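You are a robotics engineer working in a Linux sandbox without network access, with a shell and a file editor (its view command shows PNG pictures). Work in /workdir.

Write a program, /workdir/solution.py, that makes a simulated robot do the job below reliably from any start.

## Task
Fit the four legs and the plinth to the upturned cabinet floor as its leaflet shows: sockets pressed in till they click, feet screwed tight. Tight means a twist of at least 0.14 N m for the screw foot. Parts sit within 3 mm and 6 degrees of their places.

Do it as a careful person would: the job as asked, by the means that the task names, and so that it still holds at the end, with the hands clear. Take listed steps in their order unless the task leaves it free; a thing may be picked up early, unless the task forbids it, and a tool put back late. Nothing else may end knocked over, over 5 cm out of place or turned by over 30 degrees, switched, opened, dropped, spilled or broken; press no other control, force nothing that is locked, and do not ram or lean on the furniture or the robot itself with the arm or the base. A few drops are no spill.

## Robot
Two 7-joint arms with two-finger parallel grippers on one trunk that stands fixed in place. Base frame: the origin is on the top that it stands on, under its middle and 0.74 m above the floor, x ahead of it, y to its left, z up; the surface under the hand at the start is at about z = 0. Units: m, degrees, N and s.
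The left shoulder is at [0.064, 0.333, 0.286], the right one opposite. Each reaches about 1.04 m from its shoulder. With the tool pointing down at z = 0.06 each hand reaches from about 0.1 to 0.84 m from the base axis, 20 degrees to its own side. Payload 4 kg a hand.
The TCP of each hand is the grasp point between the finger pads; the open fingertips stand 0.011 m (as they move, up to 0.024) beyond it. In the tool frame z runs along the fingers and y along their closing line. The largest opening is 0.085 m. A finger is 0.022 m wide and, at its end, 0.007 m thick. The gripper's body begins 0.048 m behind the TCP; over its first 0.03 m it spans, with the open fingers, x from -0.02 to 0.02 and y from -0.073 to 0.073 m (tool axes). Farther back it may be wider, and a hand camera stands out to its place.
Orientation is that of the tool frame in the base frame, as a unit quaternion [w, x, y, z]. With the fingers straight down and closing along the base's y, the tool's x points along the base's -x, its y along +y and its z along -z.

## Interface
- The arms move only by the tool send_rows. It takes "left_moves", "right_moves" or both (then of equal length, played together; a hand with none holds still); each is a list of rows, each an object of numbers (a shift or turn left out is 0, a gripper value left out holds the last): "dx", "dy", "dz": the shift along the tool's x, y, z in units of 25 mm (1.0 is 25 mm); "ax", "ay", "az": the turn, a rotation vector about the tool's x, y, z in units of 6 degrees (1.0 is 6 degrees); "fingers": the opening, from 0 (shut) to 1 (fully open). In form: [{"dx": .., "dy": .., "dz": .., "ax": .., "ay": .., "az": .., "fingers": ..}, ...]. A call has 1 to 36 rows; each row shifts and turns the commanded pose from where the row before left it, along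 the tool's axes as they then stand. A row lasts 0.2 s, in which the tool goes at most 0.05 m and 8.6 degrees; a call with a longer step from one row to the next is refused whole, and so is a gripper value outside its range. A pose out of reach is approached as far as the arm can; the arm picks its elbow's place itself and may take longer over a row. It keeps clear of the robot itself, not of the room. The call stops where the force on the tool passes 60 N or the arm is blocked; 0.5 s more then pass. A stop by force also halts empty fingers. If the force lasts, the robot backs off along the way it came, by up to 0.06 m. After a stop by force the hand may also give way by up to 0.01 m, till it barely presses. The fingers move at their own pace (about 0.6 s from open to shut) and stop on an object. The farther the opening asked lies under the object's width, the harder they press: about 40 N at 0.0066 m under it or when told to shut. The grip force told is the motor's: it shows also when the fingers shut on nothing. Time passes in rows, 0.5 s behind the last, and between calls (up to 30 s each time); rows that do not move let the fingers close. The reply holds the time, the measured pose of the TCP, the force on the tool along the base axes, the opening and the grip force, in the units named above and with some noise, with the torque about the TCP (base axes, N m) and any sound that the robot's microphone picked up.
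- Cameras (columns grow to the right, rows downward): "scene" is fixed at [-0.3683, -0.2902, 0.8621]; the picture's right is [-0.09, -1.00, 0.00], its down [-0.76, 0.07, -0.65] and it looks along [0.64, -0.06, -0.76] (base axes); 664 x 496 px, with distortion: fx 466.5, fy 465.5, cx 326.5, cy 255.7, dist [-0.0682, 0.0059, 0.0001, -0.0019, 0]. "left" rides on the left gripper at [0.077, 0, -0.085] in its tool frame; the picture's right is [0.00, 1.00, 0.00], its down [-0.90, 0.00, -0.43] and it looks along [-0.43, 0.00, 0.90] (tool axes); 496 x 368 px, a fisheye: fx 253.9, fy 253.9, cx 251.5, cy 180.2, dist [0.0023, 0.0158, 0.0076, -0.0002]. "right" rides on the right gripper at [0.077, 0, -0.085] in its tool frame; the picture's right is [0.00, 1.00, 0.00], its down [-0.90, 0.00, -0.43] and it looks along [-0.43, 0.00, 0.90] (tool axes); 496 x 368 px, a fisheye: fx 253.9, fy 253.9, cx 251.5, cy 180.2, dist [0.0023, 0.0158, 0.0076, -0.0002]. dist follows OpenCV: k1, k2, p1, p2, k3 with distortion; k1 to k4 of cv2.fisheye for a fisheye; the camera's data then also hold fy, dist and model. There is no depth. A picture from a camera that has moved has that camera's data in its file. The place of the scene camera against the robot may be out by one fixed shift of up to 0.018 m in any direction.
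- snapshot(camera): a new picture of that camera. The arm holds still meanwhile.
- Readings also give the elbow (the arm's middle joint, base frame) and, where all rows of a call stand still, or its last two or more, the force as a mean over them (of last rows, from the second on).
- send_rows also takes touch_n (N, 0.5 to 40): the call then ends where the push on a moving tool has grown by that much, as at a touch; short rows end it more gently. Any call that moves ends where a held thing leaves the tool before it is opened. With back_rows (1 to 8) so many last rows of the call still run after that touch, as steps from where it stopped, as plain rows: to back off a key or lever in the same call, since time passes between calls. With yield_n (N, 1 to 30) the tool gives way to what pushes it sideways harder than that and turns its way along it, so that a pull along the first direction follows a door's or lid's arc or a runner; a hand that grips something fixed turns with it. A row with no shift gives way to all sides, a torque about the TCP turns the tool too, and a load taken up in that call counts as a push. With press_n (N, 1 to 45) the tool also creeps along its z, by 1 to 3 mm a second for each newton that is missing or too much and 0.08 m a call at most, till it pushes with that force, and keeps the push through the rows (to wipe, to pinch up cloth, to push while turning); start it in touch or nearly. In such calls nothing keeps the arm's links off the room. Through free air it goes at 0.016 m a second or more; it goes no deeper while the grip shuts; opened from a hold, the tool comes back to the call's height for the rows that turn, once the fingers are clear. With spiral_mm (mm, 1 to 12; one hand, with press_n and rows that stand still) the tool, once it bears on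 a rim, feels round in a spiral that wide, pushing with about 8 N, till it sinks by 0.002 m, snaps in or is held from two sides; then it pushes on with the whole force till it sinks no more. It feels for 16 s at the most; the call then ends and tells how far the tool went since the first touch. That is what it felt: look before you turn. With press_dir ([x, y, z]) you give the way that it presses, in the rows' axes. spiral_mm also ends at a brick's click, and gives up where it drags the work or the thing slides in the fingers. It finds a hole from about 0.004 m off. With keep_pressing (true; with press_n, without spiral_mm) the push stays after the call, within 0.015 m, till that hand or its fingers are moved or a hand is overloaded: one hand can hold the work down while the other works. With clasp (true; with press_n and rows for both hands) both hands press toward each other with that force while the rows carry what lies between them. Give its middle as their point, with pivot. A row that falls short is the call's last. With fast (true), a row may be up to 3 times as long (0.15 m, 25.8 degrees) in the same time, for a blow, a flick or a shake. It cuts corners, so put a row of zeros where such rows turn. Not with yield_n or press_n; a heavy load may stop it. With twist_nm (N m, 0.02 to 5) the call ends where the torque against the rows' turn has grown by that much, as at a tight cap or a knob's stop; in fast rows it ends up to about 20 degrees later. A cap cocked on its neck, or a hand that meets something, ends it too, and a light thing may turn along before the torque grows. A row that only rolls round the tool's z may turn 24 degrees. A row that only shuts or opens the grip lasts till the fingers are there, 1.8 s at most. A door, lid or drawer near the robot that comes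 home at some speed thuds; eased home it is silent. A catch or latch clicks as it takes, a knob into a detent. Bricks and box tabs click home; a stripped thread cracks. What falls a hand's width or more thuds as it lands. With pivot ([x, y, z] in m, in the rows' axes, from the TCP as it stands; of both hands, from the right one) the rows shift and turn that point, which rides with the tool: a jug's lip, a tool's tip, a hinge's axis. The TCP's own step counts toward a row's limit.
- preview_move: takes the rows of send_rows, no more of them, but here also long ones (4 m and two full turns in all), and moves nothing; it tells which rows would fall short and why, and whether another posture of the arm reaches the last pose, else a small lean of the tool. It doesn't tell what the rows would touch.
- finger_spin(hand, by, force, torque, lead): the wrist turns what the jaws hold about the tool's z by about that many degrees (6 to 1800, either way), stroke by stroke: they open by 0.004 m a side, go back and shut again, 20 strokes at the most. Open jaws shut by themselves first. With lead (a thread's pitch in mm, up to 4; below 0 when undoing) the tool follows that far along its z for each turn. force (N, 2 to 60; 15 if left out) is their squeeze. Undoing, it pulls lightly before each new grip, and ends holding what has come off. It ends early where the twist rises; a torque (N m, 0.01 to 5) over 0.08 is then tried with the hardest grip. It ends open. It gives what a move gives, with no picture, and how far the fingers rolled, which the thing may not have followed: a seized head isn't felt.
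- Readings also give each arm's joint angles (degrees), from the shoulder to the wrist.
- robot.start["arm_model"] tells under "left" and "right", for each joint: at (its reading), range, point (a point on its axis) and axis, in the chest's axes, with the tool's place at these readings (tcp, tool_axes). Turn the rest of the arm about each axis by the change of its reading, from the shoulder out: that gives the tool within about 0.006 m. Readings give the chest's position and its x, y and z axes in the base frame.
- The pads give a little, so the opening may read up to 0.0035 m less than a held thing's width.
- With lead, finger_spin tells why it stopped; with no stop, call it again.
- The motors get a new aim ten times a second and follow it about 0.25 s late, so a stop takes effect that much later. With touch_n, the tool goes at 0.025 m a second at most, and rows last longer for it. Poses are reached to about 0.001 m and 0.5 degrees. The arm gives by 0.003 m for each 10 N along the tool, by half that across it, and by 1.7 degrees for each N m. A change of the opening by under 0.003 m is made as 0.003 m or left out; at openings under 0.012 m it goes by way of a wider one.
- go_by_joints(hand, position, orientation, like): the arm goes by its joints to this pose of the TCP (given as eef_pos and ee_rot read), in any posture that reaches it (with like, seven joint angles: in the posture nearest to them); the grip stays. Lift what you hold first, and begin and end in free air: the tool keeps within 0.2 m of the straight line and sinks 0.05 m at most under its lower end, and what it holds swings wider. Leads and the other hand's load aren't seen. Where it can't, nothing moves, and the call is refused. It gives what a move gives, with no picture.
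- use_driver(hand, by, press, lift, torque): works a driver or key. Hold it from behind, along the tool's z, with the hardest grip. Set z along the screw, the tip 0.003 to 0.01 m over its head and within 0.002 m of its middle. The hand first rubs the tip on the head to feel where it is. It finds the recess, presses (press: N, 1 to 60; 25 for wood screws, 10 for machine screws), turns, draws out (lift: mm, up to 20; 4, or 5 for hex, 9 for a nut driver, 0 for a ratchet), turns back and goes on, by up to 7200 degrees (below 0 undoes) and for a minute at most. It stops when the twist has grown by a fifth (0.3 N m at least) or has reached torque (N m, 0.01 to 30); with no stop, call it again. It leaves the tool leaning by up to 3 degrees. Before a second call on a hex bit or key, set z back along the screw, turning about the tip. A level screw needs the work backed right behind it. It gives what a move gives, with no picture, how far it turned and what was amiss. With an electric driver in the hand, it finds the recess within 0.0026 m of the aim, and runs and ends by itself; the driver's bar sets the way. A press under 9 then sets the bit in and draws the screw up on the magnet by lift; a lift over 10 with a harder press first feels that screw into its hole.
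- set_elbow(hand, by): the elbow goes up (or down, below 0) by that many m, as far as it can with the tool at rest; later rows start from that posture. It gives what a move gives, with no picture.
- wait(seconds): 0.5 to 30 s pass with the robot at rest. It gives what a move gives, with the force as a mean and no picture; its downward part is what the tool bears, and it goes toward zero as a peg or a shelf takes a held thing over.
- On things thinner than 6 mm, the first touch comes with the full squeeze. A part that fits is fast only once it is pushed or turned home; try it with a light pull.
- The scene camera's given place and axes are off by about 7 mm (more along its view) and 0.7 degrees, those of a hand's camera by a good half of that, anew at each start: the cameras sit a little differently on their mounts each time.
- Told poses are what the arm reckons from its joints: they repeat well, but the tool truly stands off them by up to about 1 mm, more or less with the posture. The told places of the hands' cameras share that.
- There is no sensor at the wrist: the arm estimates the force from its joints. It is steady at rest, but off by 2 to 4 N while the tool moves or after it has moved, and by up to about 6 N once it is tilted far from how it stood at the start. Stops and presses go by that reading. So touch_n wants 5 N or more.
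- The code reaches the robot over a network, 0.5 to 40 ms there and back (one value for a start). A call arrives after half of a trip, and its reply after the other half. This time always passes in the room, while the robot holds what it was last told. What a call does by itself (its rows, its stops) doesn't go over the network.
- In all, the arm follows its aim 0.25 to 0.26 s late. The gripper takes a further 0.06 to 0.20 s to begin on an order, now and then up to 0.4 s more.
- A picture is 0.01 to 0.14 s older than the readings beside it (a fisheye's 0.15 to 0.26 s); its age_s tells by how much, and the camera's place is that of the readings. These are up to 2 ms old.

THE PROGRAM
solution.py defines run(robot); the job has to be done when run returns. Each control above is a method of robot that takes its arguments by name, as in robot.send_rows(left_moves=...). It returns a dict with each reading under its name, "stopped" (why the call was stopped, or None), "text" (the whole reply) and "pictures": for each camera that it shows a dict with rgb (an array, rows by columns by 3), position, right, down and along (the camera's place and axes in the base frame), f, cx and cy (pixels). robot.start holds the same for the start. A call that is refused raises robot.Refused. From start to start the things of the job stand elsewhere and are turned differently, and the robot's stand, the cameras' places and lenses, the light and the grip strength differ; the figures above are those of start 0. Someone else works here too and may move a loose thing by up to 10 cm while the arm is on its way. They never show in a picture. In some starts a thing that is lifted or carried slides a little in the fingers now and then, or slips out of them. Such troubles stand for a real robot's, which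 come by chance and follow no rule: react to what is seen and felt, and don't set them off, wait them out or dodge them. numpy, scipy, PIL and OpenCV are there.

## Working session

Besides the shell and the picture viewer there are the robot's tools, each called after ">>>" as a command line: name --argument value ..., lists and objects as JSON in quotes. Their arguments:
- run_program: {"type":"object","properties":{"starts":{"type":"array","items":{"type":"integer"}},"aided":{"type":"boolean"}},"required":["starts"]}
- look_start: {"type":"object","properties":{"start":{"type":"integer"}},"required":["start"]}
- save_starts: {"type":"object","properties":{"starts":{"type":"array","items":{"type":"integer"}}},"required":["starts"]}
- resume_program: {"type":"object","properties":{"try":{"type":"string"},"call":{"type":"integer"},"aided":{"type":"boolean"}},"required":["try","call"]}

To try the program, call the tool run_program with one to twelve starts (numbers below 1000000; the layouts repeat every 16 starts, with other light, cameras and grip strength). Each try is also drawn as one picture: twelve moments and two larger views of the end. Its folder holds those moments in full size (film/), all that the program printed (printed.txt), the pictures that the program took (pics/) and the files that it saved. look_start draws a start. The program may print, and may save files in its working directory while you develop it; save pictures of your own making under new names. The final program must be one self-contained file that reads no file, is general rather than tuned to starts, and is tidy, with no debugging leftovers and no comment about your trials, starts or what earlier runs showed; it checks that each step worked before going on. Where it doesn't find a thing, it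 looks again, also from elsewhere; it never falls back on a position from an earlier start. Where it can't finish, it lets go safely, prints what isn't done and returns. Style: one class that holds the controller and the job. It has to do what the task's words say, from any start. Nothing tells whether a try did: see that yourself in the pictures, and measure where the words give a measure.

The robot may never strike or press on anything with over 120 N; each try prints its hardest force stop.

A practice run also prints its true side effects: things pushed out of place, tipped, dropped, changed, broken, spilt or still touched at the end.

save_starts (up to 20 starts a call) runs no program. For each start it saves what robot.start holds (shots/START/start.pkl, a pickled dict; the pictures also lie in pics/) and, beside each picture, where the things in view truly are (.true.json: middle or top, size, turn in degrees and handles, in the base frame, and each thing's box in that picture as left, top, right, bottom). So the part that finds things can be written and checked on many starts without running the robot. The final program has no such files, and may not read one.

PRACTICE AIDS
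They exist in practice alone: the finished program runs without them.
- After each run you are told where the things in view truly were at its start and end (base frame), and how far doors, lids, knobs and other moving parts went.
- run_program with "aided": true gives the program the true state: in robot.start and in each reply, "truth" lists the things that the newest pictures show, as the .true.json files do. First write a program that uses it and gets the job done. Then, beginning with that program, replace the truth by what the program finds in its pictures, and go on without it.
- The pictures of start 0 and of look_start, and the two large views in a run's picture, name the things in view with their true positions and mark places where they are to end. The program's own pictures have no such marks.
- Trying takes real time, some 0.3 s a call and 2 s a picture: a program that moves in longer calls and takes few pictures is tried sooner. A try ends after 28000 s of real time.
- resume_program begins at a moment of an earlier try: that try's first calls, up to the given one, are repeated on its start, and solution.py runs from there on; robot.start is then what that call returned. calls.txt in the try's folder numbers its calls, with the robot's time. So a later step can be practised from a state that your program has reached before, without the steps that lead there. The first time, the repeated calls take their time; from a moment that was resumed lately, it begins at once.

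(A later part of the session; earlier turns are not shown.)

```bash
cd /workdir && cat src/30_plan.py src/40_handle.py src/50_job.py src/90_tail.py; cat solution.py dev.py see.py
```

```text
    # ---- planning grips

    def rate(self, tools, widths, openings):
        """A cost for having the hand grip or let go at each pose; infinite where it can't."""
        goals, costs = tools.reshape(-1, 4, 4), np.full(tools.shape[:-2], np.inf).ravel()
        widths, openings = (np.broadcast_to(sizes, tools.shape[:-2]).ravel()
                            for sizes in (widths, openings))
        index = np.flatnonzero(goals[:, 2, 2] < -0.1)
        rough, owner = arm_postures(self.arm, goals[index])
        np.minimum.at(costs, index[owner], self.awkwardness(rough))
        bodies = self.obstacles(TABLE)
        for width, opening in set(zip(widths, openings)):
            index = np.flatnonzero(np.isfinite(costs) & (widths == width) & (openings == opening))
            gaps = np.full(len(index), 0.01)
            for fingers, back in ((opening, 0), (width + 0.008, 0), (opening, 0.015),
                                  (opening, 0.03), (opening, 0.045)):
                free = gaps > 0.0015
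                gaps[free] = np.minimum(gaps[free], hand_gap(backed(goals[index[free]], back),
                                                             fingers, bodies))
            costs[index] += np.where(gaps > 0.0015, np.maximum(0.007 - gaps, 0) * 2500, np.inf)
        return (costs + angle(goals[:, :3, 2], -Z) / 15).reshape(tools.shape[:-2])

    @staticmethod
    def pick_paths(tools, bottoms):
        """From on high to the grip, and up again with a part that has those lowest points."""
        return np.stack([aloft(backed(tools)), backed(tools), tools, aloft(tools, bottoms)], -3)

    def place_options(self, kind, tools, seat, costs, width):
        """Yield (path, posture): from on high to a view of the seat, over it, down, and away."""
        tools, costs = tools[np.isfinite(costs)], costs[np.isfinite(costs)]
        swings, distances, lifts, tolls = np.transpose(HOVERS)
        away = -unit(tools[:, :3, 0] * [1, 1, 0]) @ turn(Z, swings)[:, :3, :3]
        offsets = away * distances[:, None, None] + lifts[:, None, None] * Z
        rise = (ENTRY[kind] + 0.015) * Z
        moves = shift(rise + offsets * np.linspace(0.25, 1, 4)[:, None, None, None])
        bodies = self.obstacles(TABLE)
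        gaps = np.minimum(hand_gap(moves @ tools, width + 0.004, bodies),
                          distance_to(bodies, carry(moves @ seat, filling(kind, 0.008)), 0.01).min(-1))
        costs = np.where(gaps.min(0) > 0.007, costs + tolls[:, None], np.inf)
        beside = moves[-1] @ tools
        paths = np.stack(np.broadcast_arrays(
            aloft(beside, seat[2, 3] + rise[2] + lifts[:, None]), beside, shift(rise) @ tools, tools,
            backed(tools), aloft(backed(tools))), -3).reshape(costs.size, 6, 4, 4)
        for index, posture in self.reachable(paths, costs.ravel()):
            yield paths[index], posture

    def pick_options(self, things, seat=None):
        """Yield ((thing, grip), posture) for grips; with a seat, for those that can go there."""
        kind = things[0].kind
        ways = grips(kind)
        turns = len(ways.poses)
        starts = np.concatenate([thing.pose @ ways.poses for thing in things])
        costs = self.rate(starts, ways.width, ways.opening) + ways.toll
        for number, thing in enumerate(things):
            own = slice(number * turns, (number + 1) * turns)
            for tool in thing.failures:
                costs[own] += 3 + np.maximum(30 - turn_between(starts[own], tool), 0)
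        if seat is not None:
            ends = seat @ ways.poses
            end_costs = self.rate(ends, ways.width, ways.opening)
            costs += end_costs.min(0)

        @lru_cache(None)
        def can_be_placed(way):
            return seat is None or any(self.place_options(kind, ends[:, way], seat,
                                                          end_costs[:, way], ways.width[way]))

        bottoms = np.repeat([lowest_point(kind, thing.pose) for thing in things], turns)[:, None]
        paths = self.pick_paths(starts, bottoms).reshape(costs.size, -1, 4, 4)
        for index, posture in self.reachable(paths, costs.ravel()):
            row, way = divmod(index, costs.shape[1])
            if can_be_placed(way):
                grip = SimpleNamespace(pose=inverse(ways.poses[row % turns, way]),
                                       width=ways.width[way], opening=ways.opening[way])
                yield (things[row // turns], grip), posture

    def free_spots(self):
        """Flat, empty places for a part to rest, and a cost for each."""
        grid = np.stack(np.meshgrid(np.arange(-0.42, 0.43, 0.03), np.arange(-0.3, 0.17, 0.03),
                                    [0, MAT_TOP, PANEL_TOP]), -1).reshape(-1, 3)
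        spots = carry(self.kit, grid)
        discs = spots[:, None] + np.r_[[0 * X], turn(Z, np.arange(0, 360, 30))[:, :3, 0] * 0.05]
        ground = [(np.eye(4), TABLE), *self.fixtures()]
        flat = ((distance_to(ground, discs - 0.002 * Z).max(1) < 0)
                & (distance_to(ground, discs + 0.004 * Z).min(1) > 0))
        room = distance_to(self.parts() + ground[1:2], spots + 0.03 * Z, 0.12)
        legs = norm(grid[:, None, :2] - LEGS).min(1)
        reach = norm((spots - self.arms["right"].points[0])[:, :2])
        costs = 80 * abs(reach - 0.42) + 150 * (0.12 - room)
        usable = np.flatnonzero(flat & (room > 0.055) & (legs > 0.095))
        usable = usable[np.argsort(costs[usable])]
        return spots[usable], costs[usable]

    # ---- handling parts

    def holds(self):
        """Whether the fingers stand as far apart as the held part makes them."""
        return -0.006 < self.opening() - self.held.grip.width < 0.006

    def carried(self):
        """The held part's pose."""
        return self.tool() @ self.held.grip.pose

    def open_hand(self):
        if self.opening() < FULLY_OPEN - 0.003:
            self.set_fingers(FULLY_OPEN)

    def rise(self):
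        bottom = lowest_point(self.held.kind, self.carried()) if self.held else np.inf
        self.move(aloft(self.tool(), bottom))

    def advance(self, goal, touch=8.0):
        """Go slowly to a pose, or till something is touched; return the way that is left."""
        self.send(self.rows_to(goal, 0.005), touch_n=touch)
        return norm(goal[:3, 3] - self.tool()[:3, 3])

    def let_go(self):
        """Open the fingers a little, and draw them back and up."""
        if self.held:
            self.held.pose, opening = self.carried(), self.held.grip.opening
            self.held = None
            self.set_fingers(opening)
        self.move(backed(self.tool()), 0.015)
        self.rise()

    def confirm(self, thing):
        """Check in a new picture that a part and its surroundings are as known, and refine it."""
        view, others = self.picture(), self.fixtures() + self.parts([thing])
        pose, quality = fit_shape(thing.kind, thing.pose, [view], others, (0.002,) * 3 + (2,) * 3)
        centre = middle_of(thing.kind, thing.pose)
        if quality < GOOD_FIT - 0.1 or norm(middle_of(thing.kind, pose) - centre) > 0.008:
            self.unclear.append(centre)
            raise Setback(f"the {thing.kind} is not where it was")
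        thing.pose = pose
        if not thing.failures and something_new(view, centre, self.fixtures()[2:] + self.parts()
                                                + self.fixtures()[:1]):
            self.unclear.append(centre)
            raise Setback(f"something has come near the {thing.kind}")

    def grasp(self, thing, grip):
        """From on high, take hold of a part."""
        try:
            self.confirm(thing)
            goal = thing.pose @ inverse(grip.pose)
            self.set_fingers(grip.opening)
            self.creep(backed(goal))
            if self.advance(goal, 10.0) > 0.004:
                self.let_go()
                self.unclear.append(thing.pose[:3, 3])
                raise Setback(f"the hand did not get round the {thing.kind}")
            self.set_fingers(0.0)
            self.held, thing.grip = thing, grip
            if not self.holds():
                self.let_go()
                self.unclear.append(thing.pose[:3, 3])
                raise Setback(f"the fingers did not shut on the {thing.kind}")
        except Setback:
            thing.failures.append(thing.pose @ inverse(grip.pose))
            raise

    def pick(self, things, seat=None):
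        """Lift one of the things, with either hand; False if there is no way to."""
        for hand in ("right", "left") if things else ():
            working, self.hand = self.hand, hand
            options = self.pick_options(things, seat)
            first = next(options, None)
            self.hand = working
            if first:
                self.use(hand)
                self.open_hand()
                self.grasp(*self.go_to_one(itertools.chain([first], options)))
                self.move(shift(0.025 * Z) @ self.tool(), 0.008)
                self.rise()
                return True
        return False

    def measure_grip(self, view):
        """See how the part really sits in the fingers; it may have slid or swung in them."""
        kind, grip, slack = self.held.kind, self.held.grip.pose, (0.003,) * 3 + (4,) * 3
        fits = [fit_turned(kind, view.tool @ grip, [view], (), slack=slack)]
        slides = combine(*(shift(np.outer(np.arange(-6, 7), 0.003 * axis)) for axis in (X, Z)))
        for swing in (0, -10, 10, -20, 20, -30, 30, -45, 45, -60, 60):
            if fits[-1][1] > GOOD_FIT - 0.05:
                break
            swung = turn(Y, swing) @ grip
            guess = sweep(kind, view.tool @ swung, inverse(swung) @ slides @ swung, [view], ())
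            fits.append(fit_turned(kind, guess, [view], (), slack=slack, reaches=(9, 6, 4, 2.5, 2)))
        pose, quality = max(fits, key=lambda fit: fit[1])
        if quality < GOOD_FIT - 0.2:
            raise Setback(f"the {kind} in the hand can't be made out")
        self.held.grip.pose = inverse(view.tool) @ pose

    def put_down(self):
        """Rest the held part at a free place, upright if possible, and look how it lies."""
        thing, grip = self.held, self.held.grip
        across = inverse(grip.pose)[:3, 1]
        level = turn(Z, 90 - np.degrees(np.arctan2(across[1], across[0])))
        stances = np.stack([np.eye(4), *turn(Y, [LYING[thing.kind], -LYING[thing.kind]]) @ level,
                            shift(-self.carried()[:3, 3]) @ self.carried()])
        stances = shift(-middle_of(thing.kind, stances) * [1, 1, 0]
                        - np.outer(lowest_point(thing.kind, stances), Z)) @ stances
        spots, costs = self.free_spots()
        headings = turn(Z, np.arange(0, 360, 20))
        seats = combine(shift(spots[:40]), headings, stances)
        tools = seats @ inverse(grip.pose)
        costs = (self.rate(tools, grip.width, grip.opening) + np.tile([0, 25, 25, 45], len(seats) // 4)
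                 + np.repeat(costs[:40], 4 * len(headings)))
        paths = self.pick_paths(tools, lowest_point(thing.kind, seats))[:, ::-1]
        goal = tools[self.go_to_one(self.reachable(paths, costs))]
        self.advance(shift(-0.015 * Z) @ goal, 6.0)
        self.let_go()
        thing.failures = []

    # ---- the job

    def seat(self, kind, leg):
        """The pose of a part that has just been put in."""
        x, y = (0.0, LEGS[0, 1] - RING_OFFSET) if kind == "plinth" else LEGS[leg]
        return self.panel @ shift([x, y, SEAT[kind]])

    def fitted(self, kind, leg):
        return next((thing for thing in self.things if (thing.kind, thing.leg) == (kind, leg)), None)

    def mouth(self, view, kind, leg):
        """Where a picture shows the holes, the socket or the tube that a part goes on or in."""
        if kind == "socket":
            numbers, pixels = match_holes(view, self.panel, 0.006)
            pixels = pixels[numbers // 2 == leg]
            if len(pixels) < 2:
                raise Setback("the holes are not in sight")
            return at_height(view, pixels, self.panel[2, 3] + PANEL_TOP).mean(0)
        below = self.fitted("socket" if kind == "tube" else "tube", leg)
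        lean = 0.1 if below.kind == "socket" else 1.0
        pose, quality = fit_shape(below.kind, below.pose, [view],
                                  self.parts([below]) + [(self.carried(), SOLIDS[kind])],
                                  (0.002, 0.002, 1e-4, lean, lean, 0.1), (8, 5, 3, 2))
        if quality < GOOD_FIT - 0.2:
            raise Setback(f"the {below.kind} is not in sight")
        return carry(pose, np.array([[0, 0, bounds(SOLIDS[below.kind])[1][2]]]))[0]

    def line_up(self, leg):
        """Carry the held part to its place, measure both, and return the tool's goal."""
        kind, grip = self.held.kind, self.held.grip
        seats = self.seat(kind, leg) @ alike(kind)
        for _ in range(3):
            tools = seats @ inverse(grip.pose)
            costs = self.rate(tools, grip.width, grip.opening)
            path = self.go_to_one(self.place_options(kind, tools, seats[0], costs, grip.width))
            self.creep(path[1])
            view = self.picture()
            self.measure_grip(view)
            goal = min(seats @ inverse(grip.pose), key=lambda pose: turn_between(pose, path[3]))
            if turn_between(goal, path[3]) < 8 and norm((goal - path[3])[:3, 3]) < 0.008:
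                return shift((self.mouth(view, kind, leg) - seats[0, :3, 3]) * [1, 1, 0]) @ goal
            self.rise()
        raise Setback(f"the {kind} keeps shifting in the fingers")

    def press(self, force, seconds=1.0, **options):
        """Push straight down with the hand."""
        down = (-self.tool()[2, :3]).tolist()
        return self.send([{"dz": 0.0}] * round(seconds / 0.2), press_n=force, press_dir=down,
                         **options)

    def insert(self, leg):
        """Put the held part in its place."""
        thing, kind = self.held, self.held.kind
        goal = self.line_up(leg)
        for gap in (0.015, 0.008, 0.003):
            self.creep(shift((ENTRY[kind] + gap) * Z) @ goal)

        def short():
            return self.tool()[2, 3] - goal[2, 3]

        self.advance(shift(-0.001 * Z) @ goal)
        if kind == "socket":
            reply = self.press(45.0, 2.0)
            thing.home = "snap" in reply["text"]
        if short() > ENTRY[kind] / 2:
            reply = self.press(45.0 if kind == "socket" else 12.0, spiral_mm=4)
            thing.home = "snap" in reply["text"]
        if short() > ENTRY[kind] / 2:
            raise Setback(f"the {kind} did not go in")
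        thing.leg = leg
        if kind == "foot" and angle(self.tool()[:3, 2], -Z) < 4:
            self.screw()
        self.let_go()
        thing.pose = self.seat(kind, leg) @ shift(-THREAD_LENGTH * (kind == "foot" and thing.home) * Z)

    def screw(self):
        for _ in range(3):
            reply = self.command("finger_spin", hand=self.hand, by=1800, force=20, torque=0.25,
                                 lead=THREAD_PITCH * 1000)
            if "rose" in reply["text"]:
                self.held.home = True
                return
        raise Setback("the foot does not get tight")

    def fetch(self, kind, leg):
        """Get a part into the hand so that it can be fitted, moving it or others first if need be."""
        for _ in range(5):
            while self.unclear:
                self.use("right")
                self.search_near(self.unclear.pop())
            if not self.loose(kind):
                self.use("right")
                self.survey(wide=True)
            wanted = self.loose(kind)
            if not wanted:
                raise Setback(f"no {kind} is to be found")
            if self.pick(wanted, self.seat(kind, leg)):
                return
            near = sorted((other for other in self.loose() if other.kind not in (kind, "plinth")),
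                          key=lambda other: norm(other.pose[:3, 3] - wanted[0].pose[:3, 3]))
            if not (self.pick(wanted) or any(self.pick([other]) for other in near[:2])):
                break
            self.put_down()
        raise Setback(f"there is no way to take hold of a {kind}")

    def recover(self):
        """Get back to free air after a setback, and take note of a part that has been lost."""
        if self.held and not self.holds():
            self.unclear.append(self.carried()[:3, 3])
            self.forget(self.held)
            self.held = None
        self.rise()

    def fit(self, kind, leg):
        for attempt in range(8):
            try:
                if self.held and attempt % 3 == 0:
                    self.put_down()
                if not self.held:
                    self.fetch(kind, leg)
                self.insert(leg)
                return
            except Setback as setback:
                print(f"Trying again with the {kind}, as {setback}")
                self.recover()
        raise Setback(f"a {kind} could not be fitted")

    def prepare(self):
        self.locate_kit()
        self.hand = "right"
        self.use("left")
        views = self.calibrate_camera()
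        self.use("right")
        self.survey(self.calibrate_camera())

    def run(self):
        try:
            self.prepare()
            for kind, leg in STEPS:
                self.fit(kind, leg)
        except Setback as setback:
            print(f"Giving up, as {setback}")
        self.park()

def run(robot):
    LegFitter(robot).run()
import os,sys
os.environ['OMP_NUM_THREADS']='1'
sys.path.insert(0,'/workdir')
import dev,fitter
def run(robot): dev.job_run(robot,steps=fitter.STEPS[:8])
"""Dev harness: logs calls and views. Not part of the final program."""
import pickle, time, sys, os, traceback
import numpy as np
import fitter
from fitter import *

class Proxy:
    def __init__(s, robot):
        s.r=robot; s.start=robot.start; s.Refused=robot.Refused; s.n=0; s.truth=robot.start.get('truth')
        s.log=open('log.pkl','wb'); pickle.dump(('start',{},robot.start),s.log); s.log.flush()
        s.clock=0
    def __getattr__(s,name):
        f=getattr(s.r,name)
        def call(**k):
            s.n+=1
            try: r=f(**k)
            except s.Refused as e:
                pickle.dump((name,k,str(e)),s.log); s.log.flush(); raise
            if 'truth' in r: s.truth=r['truth']
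            s.clock=r.get('clock',s.clock)
            pickle.dump((name,k,r),s.log); s.log.flush()
            return r
        return call

class Replay:
    class Refused(Exception): pass
        s.calls=load(path); s.start=s.calls[0][2]; s.n=0; s.truth=s.start.get('truth'); s.clock=0
    def __getattr__(s,name):
        def call(**k):
            s.n+=1
            if s.n>=len(s.calls): raise SystemExit('log ends')
            nm,kk,r=s.calls[s.n]
            if nm!=name: raise SystemExit(f'replay differs at {s.n}: {name} vs {nm}')
            if isinstance(r,str): raise s.Refused(r)
            if 'truth' in r: s.truth=r['truth']
            s.clock=r.get('clock',s.clock)
            return r
        return call

def load(path):
    out=[]
    with open(path if path.endswith('.pkl') else path+'/log.pkl','rb') as f:
        while True:
            try: out.append(pickle.load(f))
            except (EOFError,pickle.UnpicklingError): return out

def survey_run(robot):
    t0=time.time()
    p=Proxy(robot); f=LegFitter(p)
    def say(*a): print(f'[{p.clock:.0f}s wall {time.time()-t0:.0f} cpu {time.process_time():.0f} #{p.n}]',*a,flush=True)
    f.clutter=[(np.eye(4),(block(3000,3000,0,110),))]
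    f.locate_kit()
    f.hand='left'; f.park(); f.hand='right'
    f.calibrate_camera(); say('calibrated',f.panel[:3,3].round(4),f.mounts['right'][:3,3].round(4))
    views=[]
    for u,v in ((0.18,-0.15),(0.42,-0.1),(-0.15,-0.2),(-0.36,0.05),(-0.4,-0.17)):
        own=[]
        for _ in range(3):
            try: own.append(f.look_at(carry(f.kit,np.array([[u,v,0.03]]))[0],0.3,unlike=own))
            except Setback as e: say(e)
        views+=own
    pickle.dump(dict(kit=f.kit,panel=f.panel,mounts=f.mounts),open('state.pkl','wb'))

def plinth_run(robot):
    p=Proxy(robot); f=LegFitter(p)
    f.clutter=[(np.eye(4),(block(3000,3000,0,95),))]
    f.locate_kit()
    f.hand='left'; f.park(); f.hand='right'
    f.calibrate_camera()
    for u in (-.135,.135):
        own=[]
        for _ in range(7):
            try: own.append(f.look_at(carry(f.kit,np.array([[u,.165,0.06]]))[0],0.17,unlike=own))
            except Setback as e: print(e)
    pickle.dump(dict(kit=f.kit,panel=f.panel,mounts=f.mounts),open('state.pkl','wb'))

KN={'leg socket':'socket','leg tube':'tube','screw foot':'foot','plinth board':'plinth'}
def brief(x):
    if isinstance(x,np.ndarray):
        if x.shape==(4,4): return f'<{(x[:3,3]*1000).round(1).tolist()} tilt{min(angle(x[:3,2],Z),angle(x[:3,2],-Z)):.1f} yaw{np.degrees(np.arctan2(x[1,0],x[0,0])):.1f}>'
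        return str(x.round(4).tolist()) if x.size<8 else f'arr{x.shape}'
    if isinstance(x,SimpleNamespace):
        if hasattr(x,'kind'): return x.kind+brief(x.pose)
        if hasattr(x,'width'): return f'grip(lean {np.degrees(np.arctan2(inverse(x.pose)[2,0],-inverse(x.pose)[2,2])):.0f} h{inverse(x.pose)[2,3]*1000:.0f} o{x.opening*1000:.0f})'
        return 'view'
    if isinstance(x,(list,tuple)): return '['+','.join(map(brief,x[:4]))+('..' if len(x)>4 else '')+']'
    if isinstance(x,float): return f'{x:.4g}'
    if isinstance(x,dict): return notes(x)
    return str(x)[:60]
def notes(r):
    if 'text' not in r: return 'dict'
    skip=('clock','left_','right_','chest','left joints','right joints')
    return ' | '.join(l for l in r['text'].split('\n') if not l.startswith(skip))[:200]
QUIET={'tool','joints','opening','command','send','rows_to','make_view','fixtures','parts','obstacles','clearance','effort','awkwardness','reachable','hop_is_clear','raised','route','follow','loose','missing','rate','pick_paths','place_paths','pick_options','holds','carried','seat','fitted','move','creep','picture','open_hand','look_at','go_to_one','rise','add','use','place_options','forget','look_round','arm','free_spots','run'}
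def traced(p,log=None):
    log=log or open('trace.txt','w'); depth=[0]; t0=time.time()
    class T(LegFitter): pass
    fl=open('fits.pkl','wb')
    def keep(kind,P,q=0): pickle.dump((p.n,kind,P,q),fl); fl.flush()
    def say(*a): print(f'{p.clock:5.0f} #{p.n:<4d}'+' '*depth[0],*a,file=log,flush=True)
    def wrap(name,fn):
        def w(s,*a,**k):
            big=name in('fit','fetch','pick','put_down','insert','survey','search_near','prepare','line_up','recover','grasp')
            if big: say(name,*map(brief,a if name not in('pick','survey') else ()),s.hand if name=='grasp' else '')
            if name=='fit': pickle.dump({k:v for k,v in vars(s).items() if k!='robot'},open(f'state_{p.n}.pkl','wb'))
            before=s.held.grip.pose.copy() if name=='measure_grip' else None
            depth[0]+=1; FITS.clear()
            try: r=fn(s,*a,**k)
            except Setback as e:
                depth[0]-=1
                if not hasattr(e,'told'): e.told=1; say('!!',name,e,'q',np.round(FITS[-4:],2))
                raise
            depth[0]-=1
            if not big:
                x=''
                if name in('confirm','measure_grip','mouth'): x='q'+str(np.round(FITS,2))
                if name=='measure_grip':
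                    d=s.held.grip.pose@inverse(before); c=middle_of(s.held.kind,s.held.grip.pose)-middle_of(s.held.kind,before)
                    x+=f' moved {(c*1000).round(1)} rot {Rotation.from_matrix(d[:3,:3]).as_rotvec(degrees=True).round(1)}'+versus(s.held.kind,s.carried())
                if name in('measure_grip',): keep(s.held.kind,s.carried())
                if name=='confirm': keep(a[0].kind,a[0].pose)
                if name=='mouth' and LAST and a[1]!='socket': keep(*LAST)
                if name=='confirm': x+=versus(a[0].kind,a[0].pose); a=()
                if name in('advance','press','set_fingers'): x=f"F{s.readings[s.hand+'_wrist_force']} M{s.readings[s.hand+'_ft_torque']} w{s.opening()*1000:.1f} z{s.tool()[2,3]*1000:.1f} {(s.readings['stopped'] or '').split(': ')[-1][:45]}"; a=[v for v in a if not isinstance(v,np.ndarray)]
                if name in('take_stock',): a=(); x=f'missing {s.missing()}'
                say(name,*map(brief,a),'->',brief(r) if r is not None else '',x)
            return r
        return w
    def versus(kind,P):
        c=middle_of(kind,P); ts=[t for t in p.truth or [] if KN.get(t['name'])==kind]
        if not ts: return ''
        t=min(ts,key=lambda t:norm(c-t['centre'])); per={'socket':180,'tube':90,'foot':1,'plinth':360}[kind]
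        return f" err{((c-t['centre'])*1000).round(1)} tilt {angle(P[:3,2],Z):.1f}/{t['tilt']} yaw {(np.degrees(np.arctan2(P[1,0],P[0,0]))-t['yaw']+per/2)%per-per/2:.1f}"
    for name,fn in list(vars(LegFitter).items()):
        if callable(fn) and not isinstance(fn,staticmethod) and not name.startswith('_') and name not in QUIET: setattr(T,name,wrap(name,fn))
    oc=LegFitter.command
    def command(s,name,**k):
        r=oc(s,name,**k)
        if name in('finger_spin',) or (name!='snapshot' and 'touch_n' not in k and 'press_n' not in k and (r.get('stopped') or 'heard' in r['text'])): say(name,notes(r),f'z{s.tool()[2,3]*1000:.1f}')
        return r
    T.command=command; T.say=staticmethod(say)
    return T
FITS=[]; LAST=[]
_fs=fitter.fit_shape
def _fit(*a,**k):
    r=_fs(*a,**k); FITS.append(r[1]); LAST[:]=a[0],r[0]; return r
fitter.fit_shape=_fit

def job_run(robot,steps=None,state=None,then=None):
    t0=time.time()
    p=Proxy(robot); T=traced(p)
    if steps is not None: fitter.STEPS[:]=steps
    if state:
        f=T.__new__(T); vars(f).update(pickle.load(open(state,'rb'))); f.robot=p; f.readings.update(robot.start); f.prepare=lambda:None
    else: f=T(p)
    try:
        if then: then(f)
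        else: f.run()
    finally: T.say(f'END wall {time.time()-t0:.0f} cpu {time.process_time():.0f}')
"""see.py RUN CALL...: replay a run and draw the pictures of those snapshot calls with the model after the next fits."""
from ds import *
import sys,os
from cam0 import mont
run='runs/'+sys.argv[1]; want=[int(a) for a in sys.argv[2:] if a.isdigit()]; zoom='z' in sys.argv[2:]
calls=dev.load(run)
sts=sorted(int(s.split('_')[-1][:-4]) for s in glob.glob(run+'/state_*.pkl'))
ims=[]
for n in want:
    st=pickle.load(open(run+f'/state_{max([s for s in sts if s<=n] or sts[:1])}.pkl','rb'))
    f=LegFitter.__new__(LegFitter); vars(f).update(st)
    for nm,k,r in calls[:n+1]:
        if not isinstance(r,str): f.readings.update(r)
    nm,k,r=calls[n]; assert nm=='snapshot',nm; f.hand=k['camera']
    v=develop(f.make_view(r['pictures'][f.hand],f.hand),f.balances[f.hand])
    fits=[]
    if os.path.exists(run+'/fits.pkl'): fits=[(k,P) for c,k,P,q in dev.load(run+'/fits.pkl') if c==n]
    im=draw(v,fits,.6)
    if zoom: im=im[250:1000,350:1150]
    cv2.putText(im,str(n),(10,50),0,1.6,(255,0,0),3); ims.append(im)
mont('v/a.png',ims,min(len(ims),3 if zoom else 2),.65 if zoom else .55)
```

```bash
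cd /workdir && for s in 5; do echo == $s; cut -c1-210 runs/013_start$s/trace.txt | grep -v -E "set_fingers|let_go|fetch|line_up [0-9]|insert|pick $" | tail -n +28; done; cat runs/013_start5/printed.txt | cut -c1-200
```

```text
== 5
  271 #163     grasp socket<[156.4, -137.3, 11.3] tilt0.5 yaw135.1> grip(lean -10 h43 o53) right
  272 #165      confirm ->  q[0.81] err[ 0.3 -0.3 -0.7] tilt 0.7/0 yaw -0.3
  278 #168      advance 10 -> 0.0007415 F[-1.5, -1.2, 2.2] M[0.54, -0.25, 0.22] w53.1 z53.2 
  288 #175     measure_grip view ->  q[0.69 0.32] moved [-1.3  0.6 -0.6] rot [ 0.7 -0.   0.4] err[-0.7 -0.9 -0.6] tilt 0.5/1 yaw -0.6
  288 #175     mouth view socket 3 -> [0.4068, -0.1667, 0.0272] q[]
  294 #179    advance -> 0.007314 F[-1.5, -0.2, -4.7] M[0.46, 0.01, -0.07] w35.9 z65.5 the force on the tool changed by as much as w
  297 #180    press 45 2 -> heard: snap F[-11.1, -7.7, 43.1] M[0.54, 0.18, 0.09] w35.9 z57.9 
  300 #183  fit socket 2 
  304 #185     grasp socket<[155.8, -241.5, -0.1] tilt0.2 yaw-114.1> grip(lean -30 h42 o53) right
  305 #187      confirm ->  q[0.88] err[-0.9 -0.8 -0.8] tilt 0.4/0 yaw -0.1
  311 #190      advance 10 -> 0.0007508 F[0.3, -2.3, -0.3] M[0.59, 0.23, 0.29] w54.0 z41.6 
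  324 #197     measure_grip view ->  q[0.65 0.25] moved [-0.5  0.5  0. ] rot [0.1 0.4 0.1] err[-1.1  0.7  0.3] tilt 0.4/0 yaw -0.2
  324 #197     mouth view socket 2 -> [0.5969, -0.3576, 0.0272] q[]
  329 #201    advance -> 0.01051 F[-0.7, 0.0, 0.2] M[0.18, 0.02, -0.07] w35.9 z68.0 the force on the tool changed by as much as w
  332 #202    press 45 2 -> heard: snap F[-16.0, 0.5, 43.7] M[0.33, 0.45, -0.07] w35.9 z57.5 
  336 #205  fit tube 1 
  342 #207     grasp tube<[572.7, -695.2, 0.2] tilt0.0 yaw1.9> grip(lean -10 h69 o50) right
  343 #209      confirm ->  q[0.86] err[-0.7  0.3 -0. ] tilt 0.2/0 yaw -1.0
  349 #212      advance 10 -> 0.0008397 F[-0.8, -0.4, 1.9] M[0.27, -0.26, 0.08] w50.4 z70.7 
  361 #219     measure_grip view ->  q[0.75 0.57 0.54 0.61] moved [-0.1  0.4  1.1] rot [-0.1 -0.1 -0.6] err[-0.3  0.2  0.6] tilt 0.2/0 yaw -1.1
  361 #219     mouth view tube 1 -> [0.3254, -0.2475, 0.0547] q[0.74]
  367 #223    advance -> 0.001048 F[-1.6, -1.4, 5.0] M[0.28, 0.12, 0.13] w31.5 z105.7 
  370 #226  fit tube 0 
  375 #228     grasp tube<[354.3, -59.0, 9.7] tilt0.1 yaw-42.2> grip(lean -20 h69 o50) right
  376 #230      confirm ->  q[0.86] err[-0.1  0.2 -0.6] tilt 0.3/0 yaw -0.6
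  381 #233      advance 10 -> 0.0007649 F[-0.5, -0.8, 1.7] M[0.26, -0.22, 0.07] w50.4 z78.2 
  391 #240     measure_grip view ->  q[0.81 0.56 0.56 0.52] moved [-1.   0.3  0.3] rot [ 0.8  0.5 -1. ] err[-0.8  0.1  0.3] tilt 1.2/1 yaw 0.4
  391 #240     mouth view tube 0 -> [0.5162, -0.4391, 0.0547] q[0.79]
  397 #244    advance -> 0.001214 F[-1.9, 1.1, 4.3] M[0.36, 0.2, 0.22] w31.5 z104.2 
  401 #247  fit tube 3 
  407 #250     grasp tube<[43.5, -228.5, 0.3] tilt0.0 yaw-15.1> grip(lean -30 h69 o50) right
  408 #252      confirm ->  q[0.81] err[ 0.2 -0.9 -0.3] tilt 0.2/0 yaw 0.5
  413 #255      advance 10 -> 0.0009321 F[0.0, 1.1, 2.4] M[0.31, -0.09, 0.26] w50.4 z68.9 
  423 #262     measure_grip view ->  q[0.76 0.4  0.45 0.4 ] moved [-0.2  0.4 -0.2] rot [0.6 0.3 1.2] err[-0.4  0.8  0.2] tilt 0.5/1 yaw -0.6
  423 #262     mouth view tube 3 -> [0.4068, -0.1664, 0.0548] q[0.79]
  429 #266    advance -> 0.001283 F[-2.4, -1.0, 4.8] M[0.09, -0.13, -0.06] w31.5 z103.7 
  432 #269  fit tube 2 
  438 #271     grasp tube<[742.4, -693.3, 16.2] tilt89.4 yaw-142.4> grip(lean 110 h41 o50) right
  439 #273      confirm ->  q[0.79] err[ 0.2  0.1 -0.3] tilt 89.8/90 yaw 1.4
  446 #276      advance 10 -> 0.001913 F[-2.1, -1.0, 0.6] M[0.61, -0.21, 0.14] w50.4 z27.8 
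  451 #279    put_down 
  462 #281     advance 6 -> 0.01372 F[-2.0, -2.5, 1.7] M[0.65, -0.23, 0.34] w31.5 z28.5 the force on the tool changed by as much as w
  471 #287     grasp tube<[417.1, -523.3, 14.9] tilt89.9 yaw169.5> grip(lean 70 h67 o50) right
  472 #289      confirm ->  q[0.85] err[-0.2  1.1 -1.7] tilt 90.1/90 yaw -0.8
  480 #292      advance 10 -> 0.001678 F[-0.5, 0.2, -1.1] M[0.26, -0.04, -0.12] w50.4 z27.7 
  500 #302     measure_grip view ->  q[0.79 0.57 0.63 0.63] moved [ 1.5  0.5 -2.6] rot [ 1.4  0.9 -0.5] err[-0.7  0.2  0.8] tilt 0.5/0 yaw -0.3
  500 #302     !! mouth the socket is not in sight q [0.]
  500 #302   recover 
  505 #307     measure_grip view ->  q[0.8  0.57 0.64 0.63] moved [ 0.1 -0.  -0.2] rot [ 0.3  0.  -0.1] err[-0.4 -0.   0.4] tilt 0.3/1 yaw 0.4
  505 #307     !! mouth the socket is not in sight q [0.]
  505 #307   recover 
  510 #311     measure_grip view ->  q[0.74 0.53 0.6  0.58] moved [-0.1 -0.   0.1] rot [ 0.1 -0.  -0. ] err[-0.5 -0.1  0.2] tilt 0.3/1 yaw 0.1
  510 #311     !! mouth the socket is not in sight q [0.]
  510 #311   recover 
  511 #312   put_down 
  520 #315    advance 6 -> 0.01524 F[0.9, -2.2, 1.1] M[0.57, 0.11, 0.22] w31.5 z65.1 the force on the tool changed by as much as w
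  538 #323     grasp tube<[345.2, -628.3, 0.3] tilt0.1 yaw-100.0> grip(lean -20 h69 o50) right
  539 #325      confirm ->  q[0.88] err[ 0.7  0.1 -0.7] tilt 0.3/0 yaw 0.3
  545 #328      advance 10 -> 0.0002457 F[-1.1, -2.7, 0.5] M[0.65, -0.01, 0.37] w50.4 z69.0 
  555 #335     measure_grip view ->  q[0.73 0.54 0.57 0.58] moved [ 0.5  0.2 -0.5] rot [1.  0.4 0.5] err[0.5 0.2 0.7] tilt 0.9/0 yaw -0.8
  555 #335     mouth view tube 2 -> [0.5973, -0.3575, 0.0547] q[0.8]
  561 #339    advance -> 0.001522 F[-2.7, -2.7, 3.3] M[0.56, 0.06, 0.0] w31.5 z104.1 
  566 #343  park ->  
  566 #343  END wall 1198 cpu 40
Trying again with the tube, as the socket is not in sight
Trying again with the tube, as the socket is not in sight
Trying again with the tube, as the socket is not in sight
```

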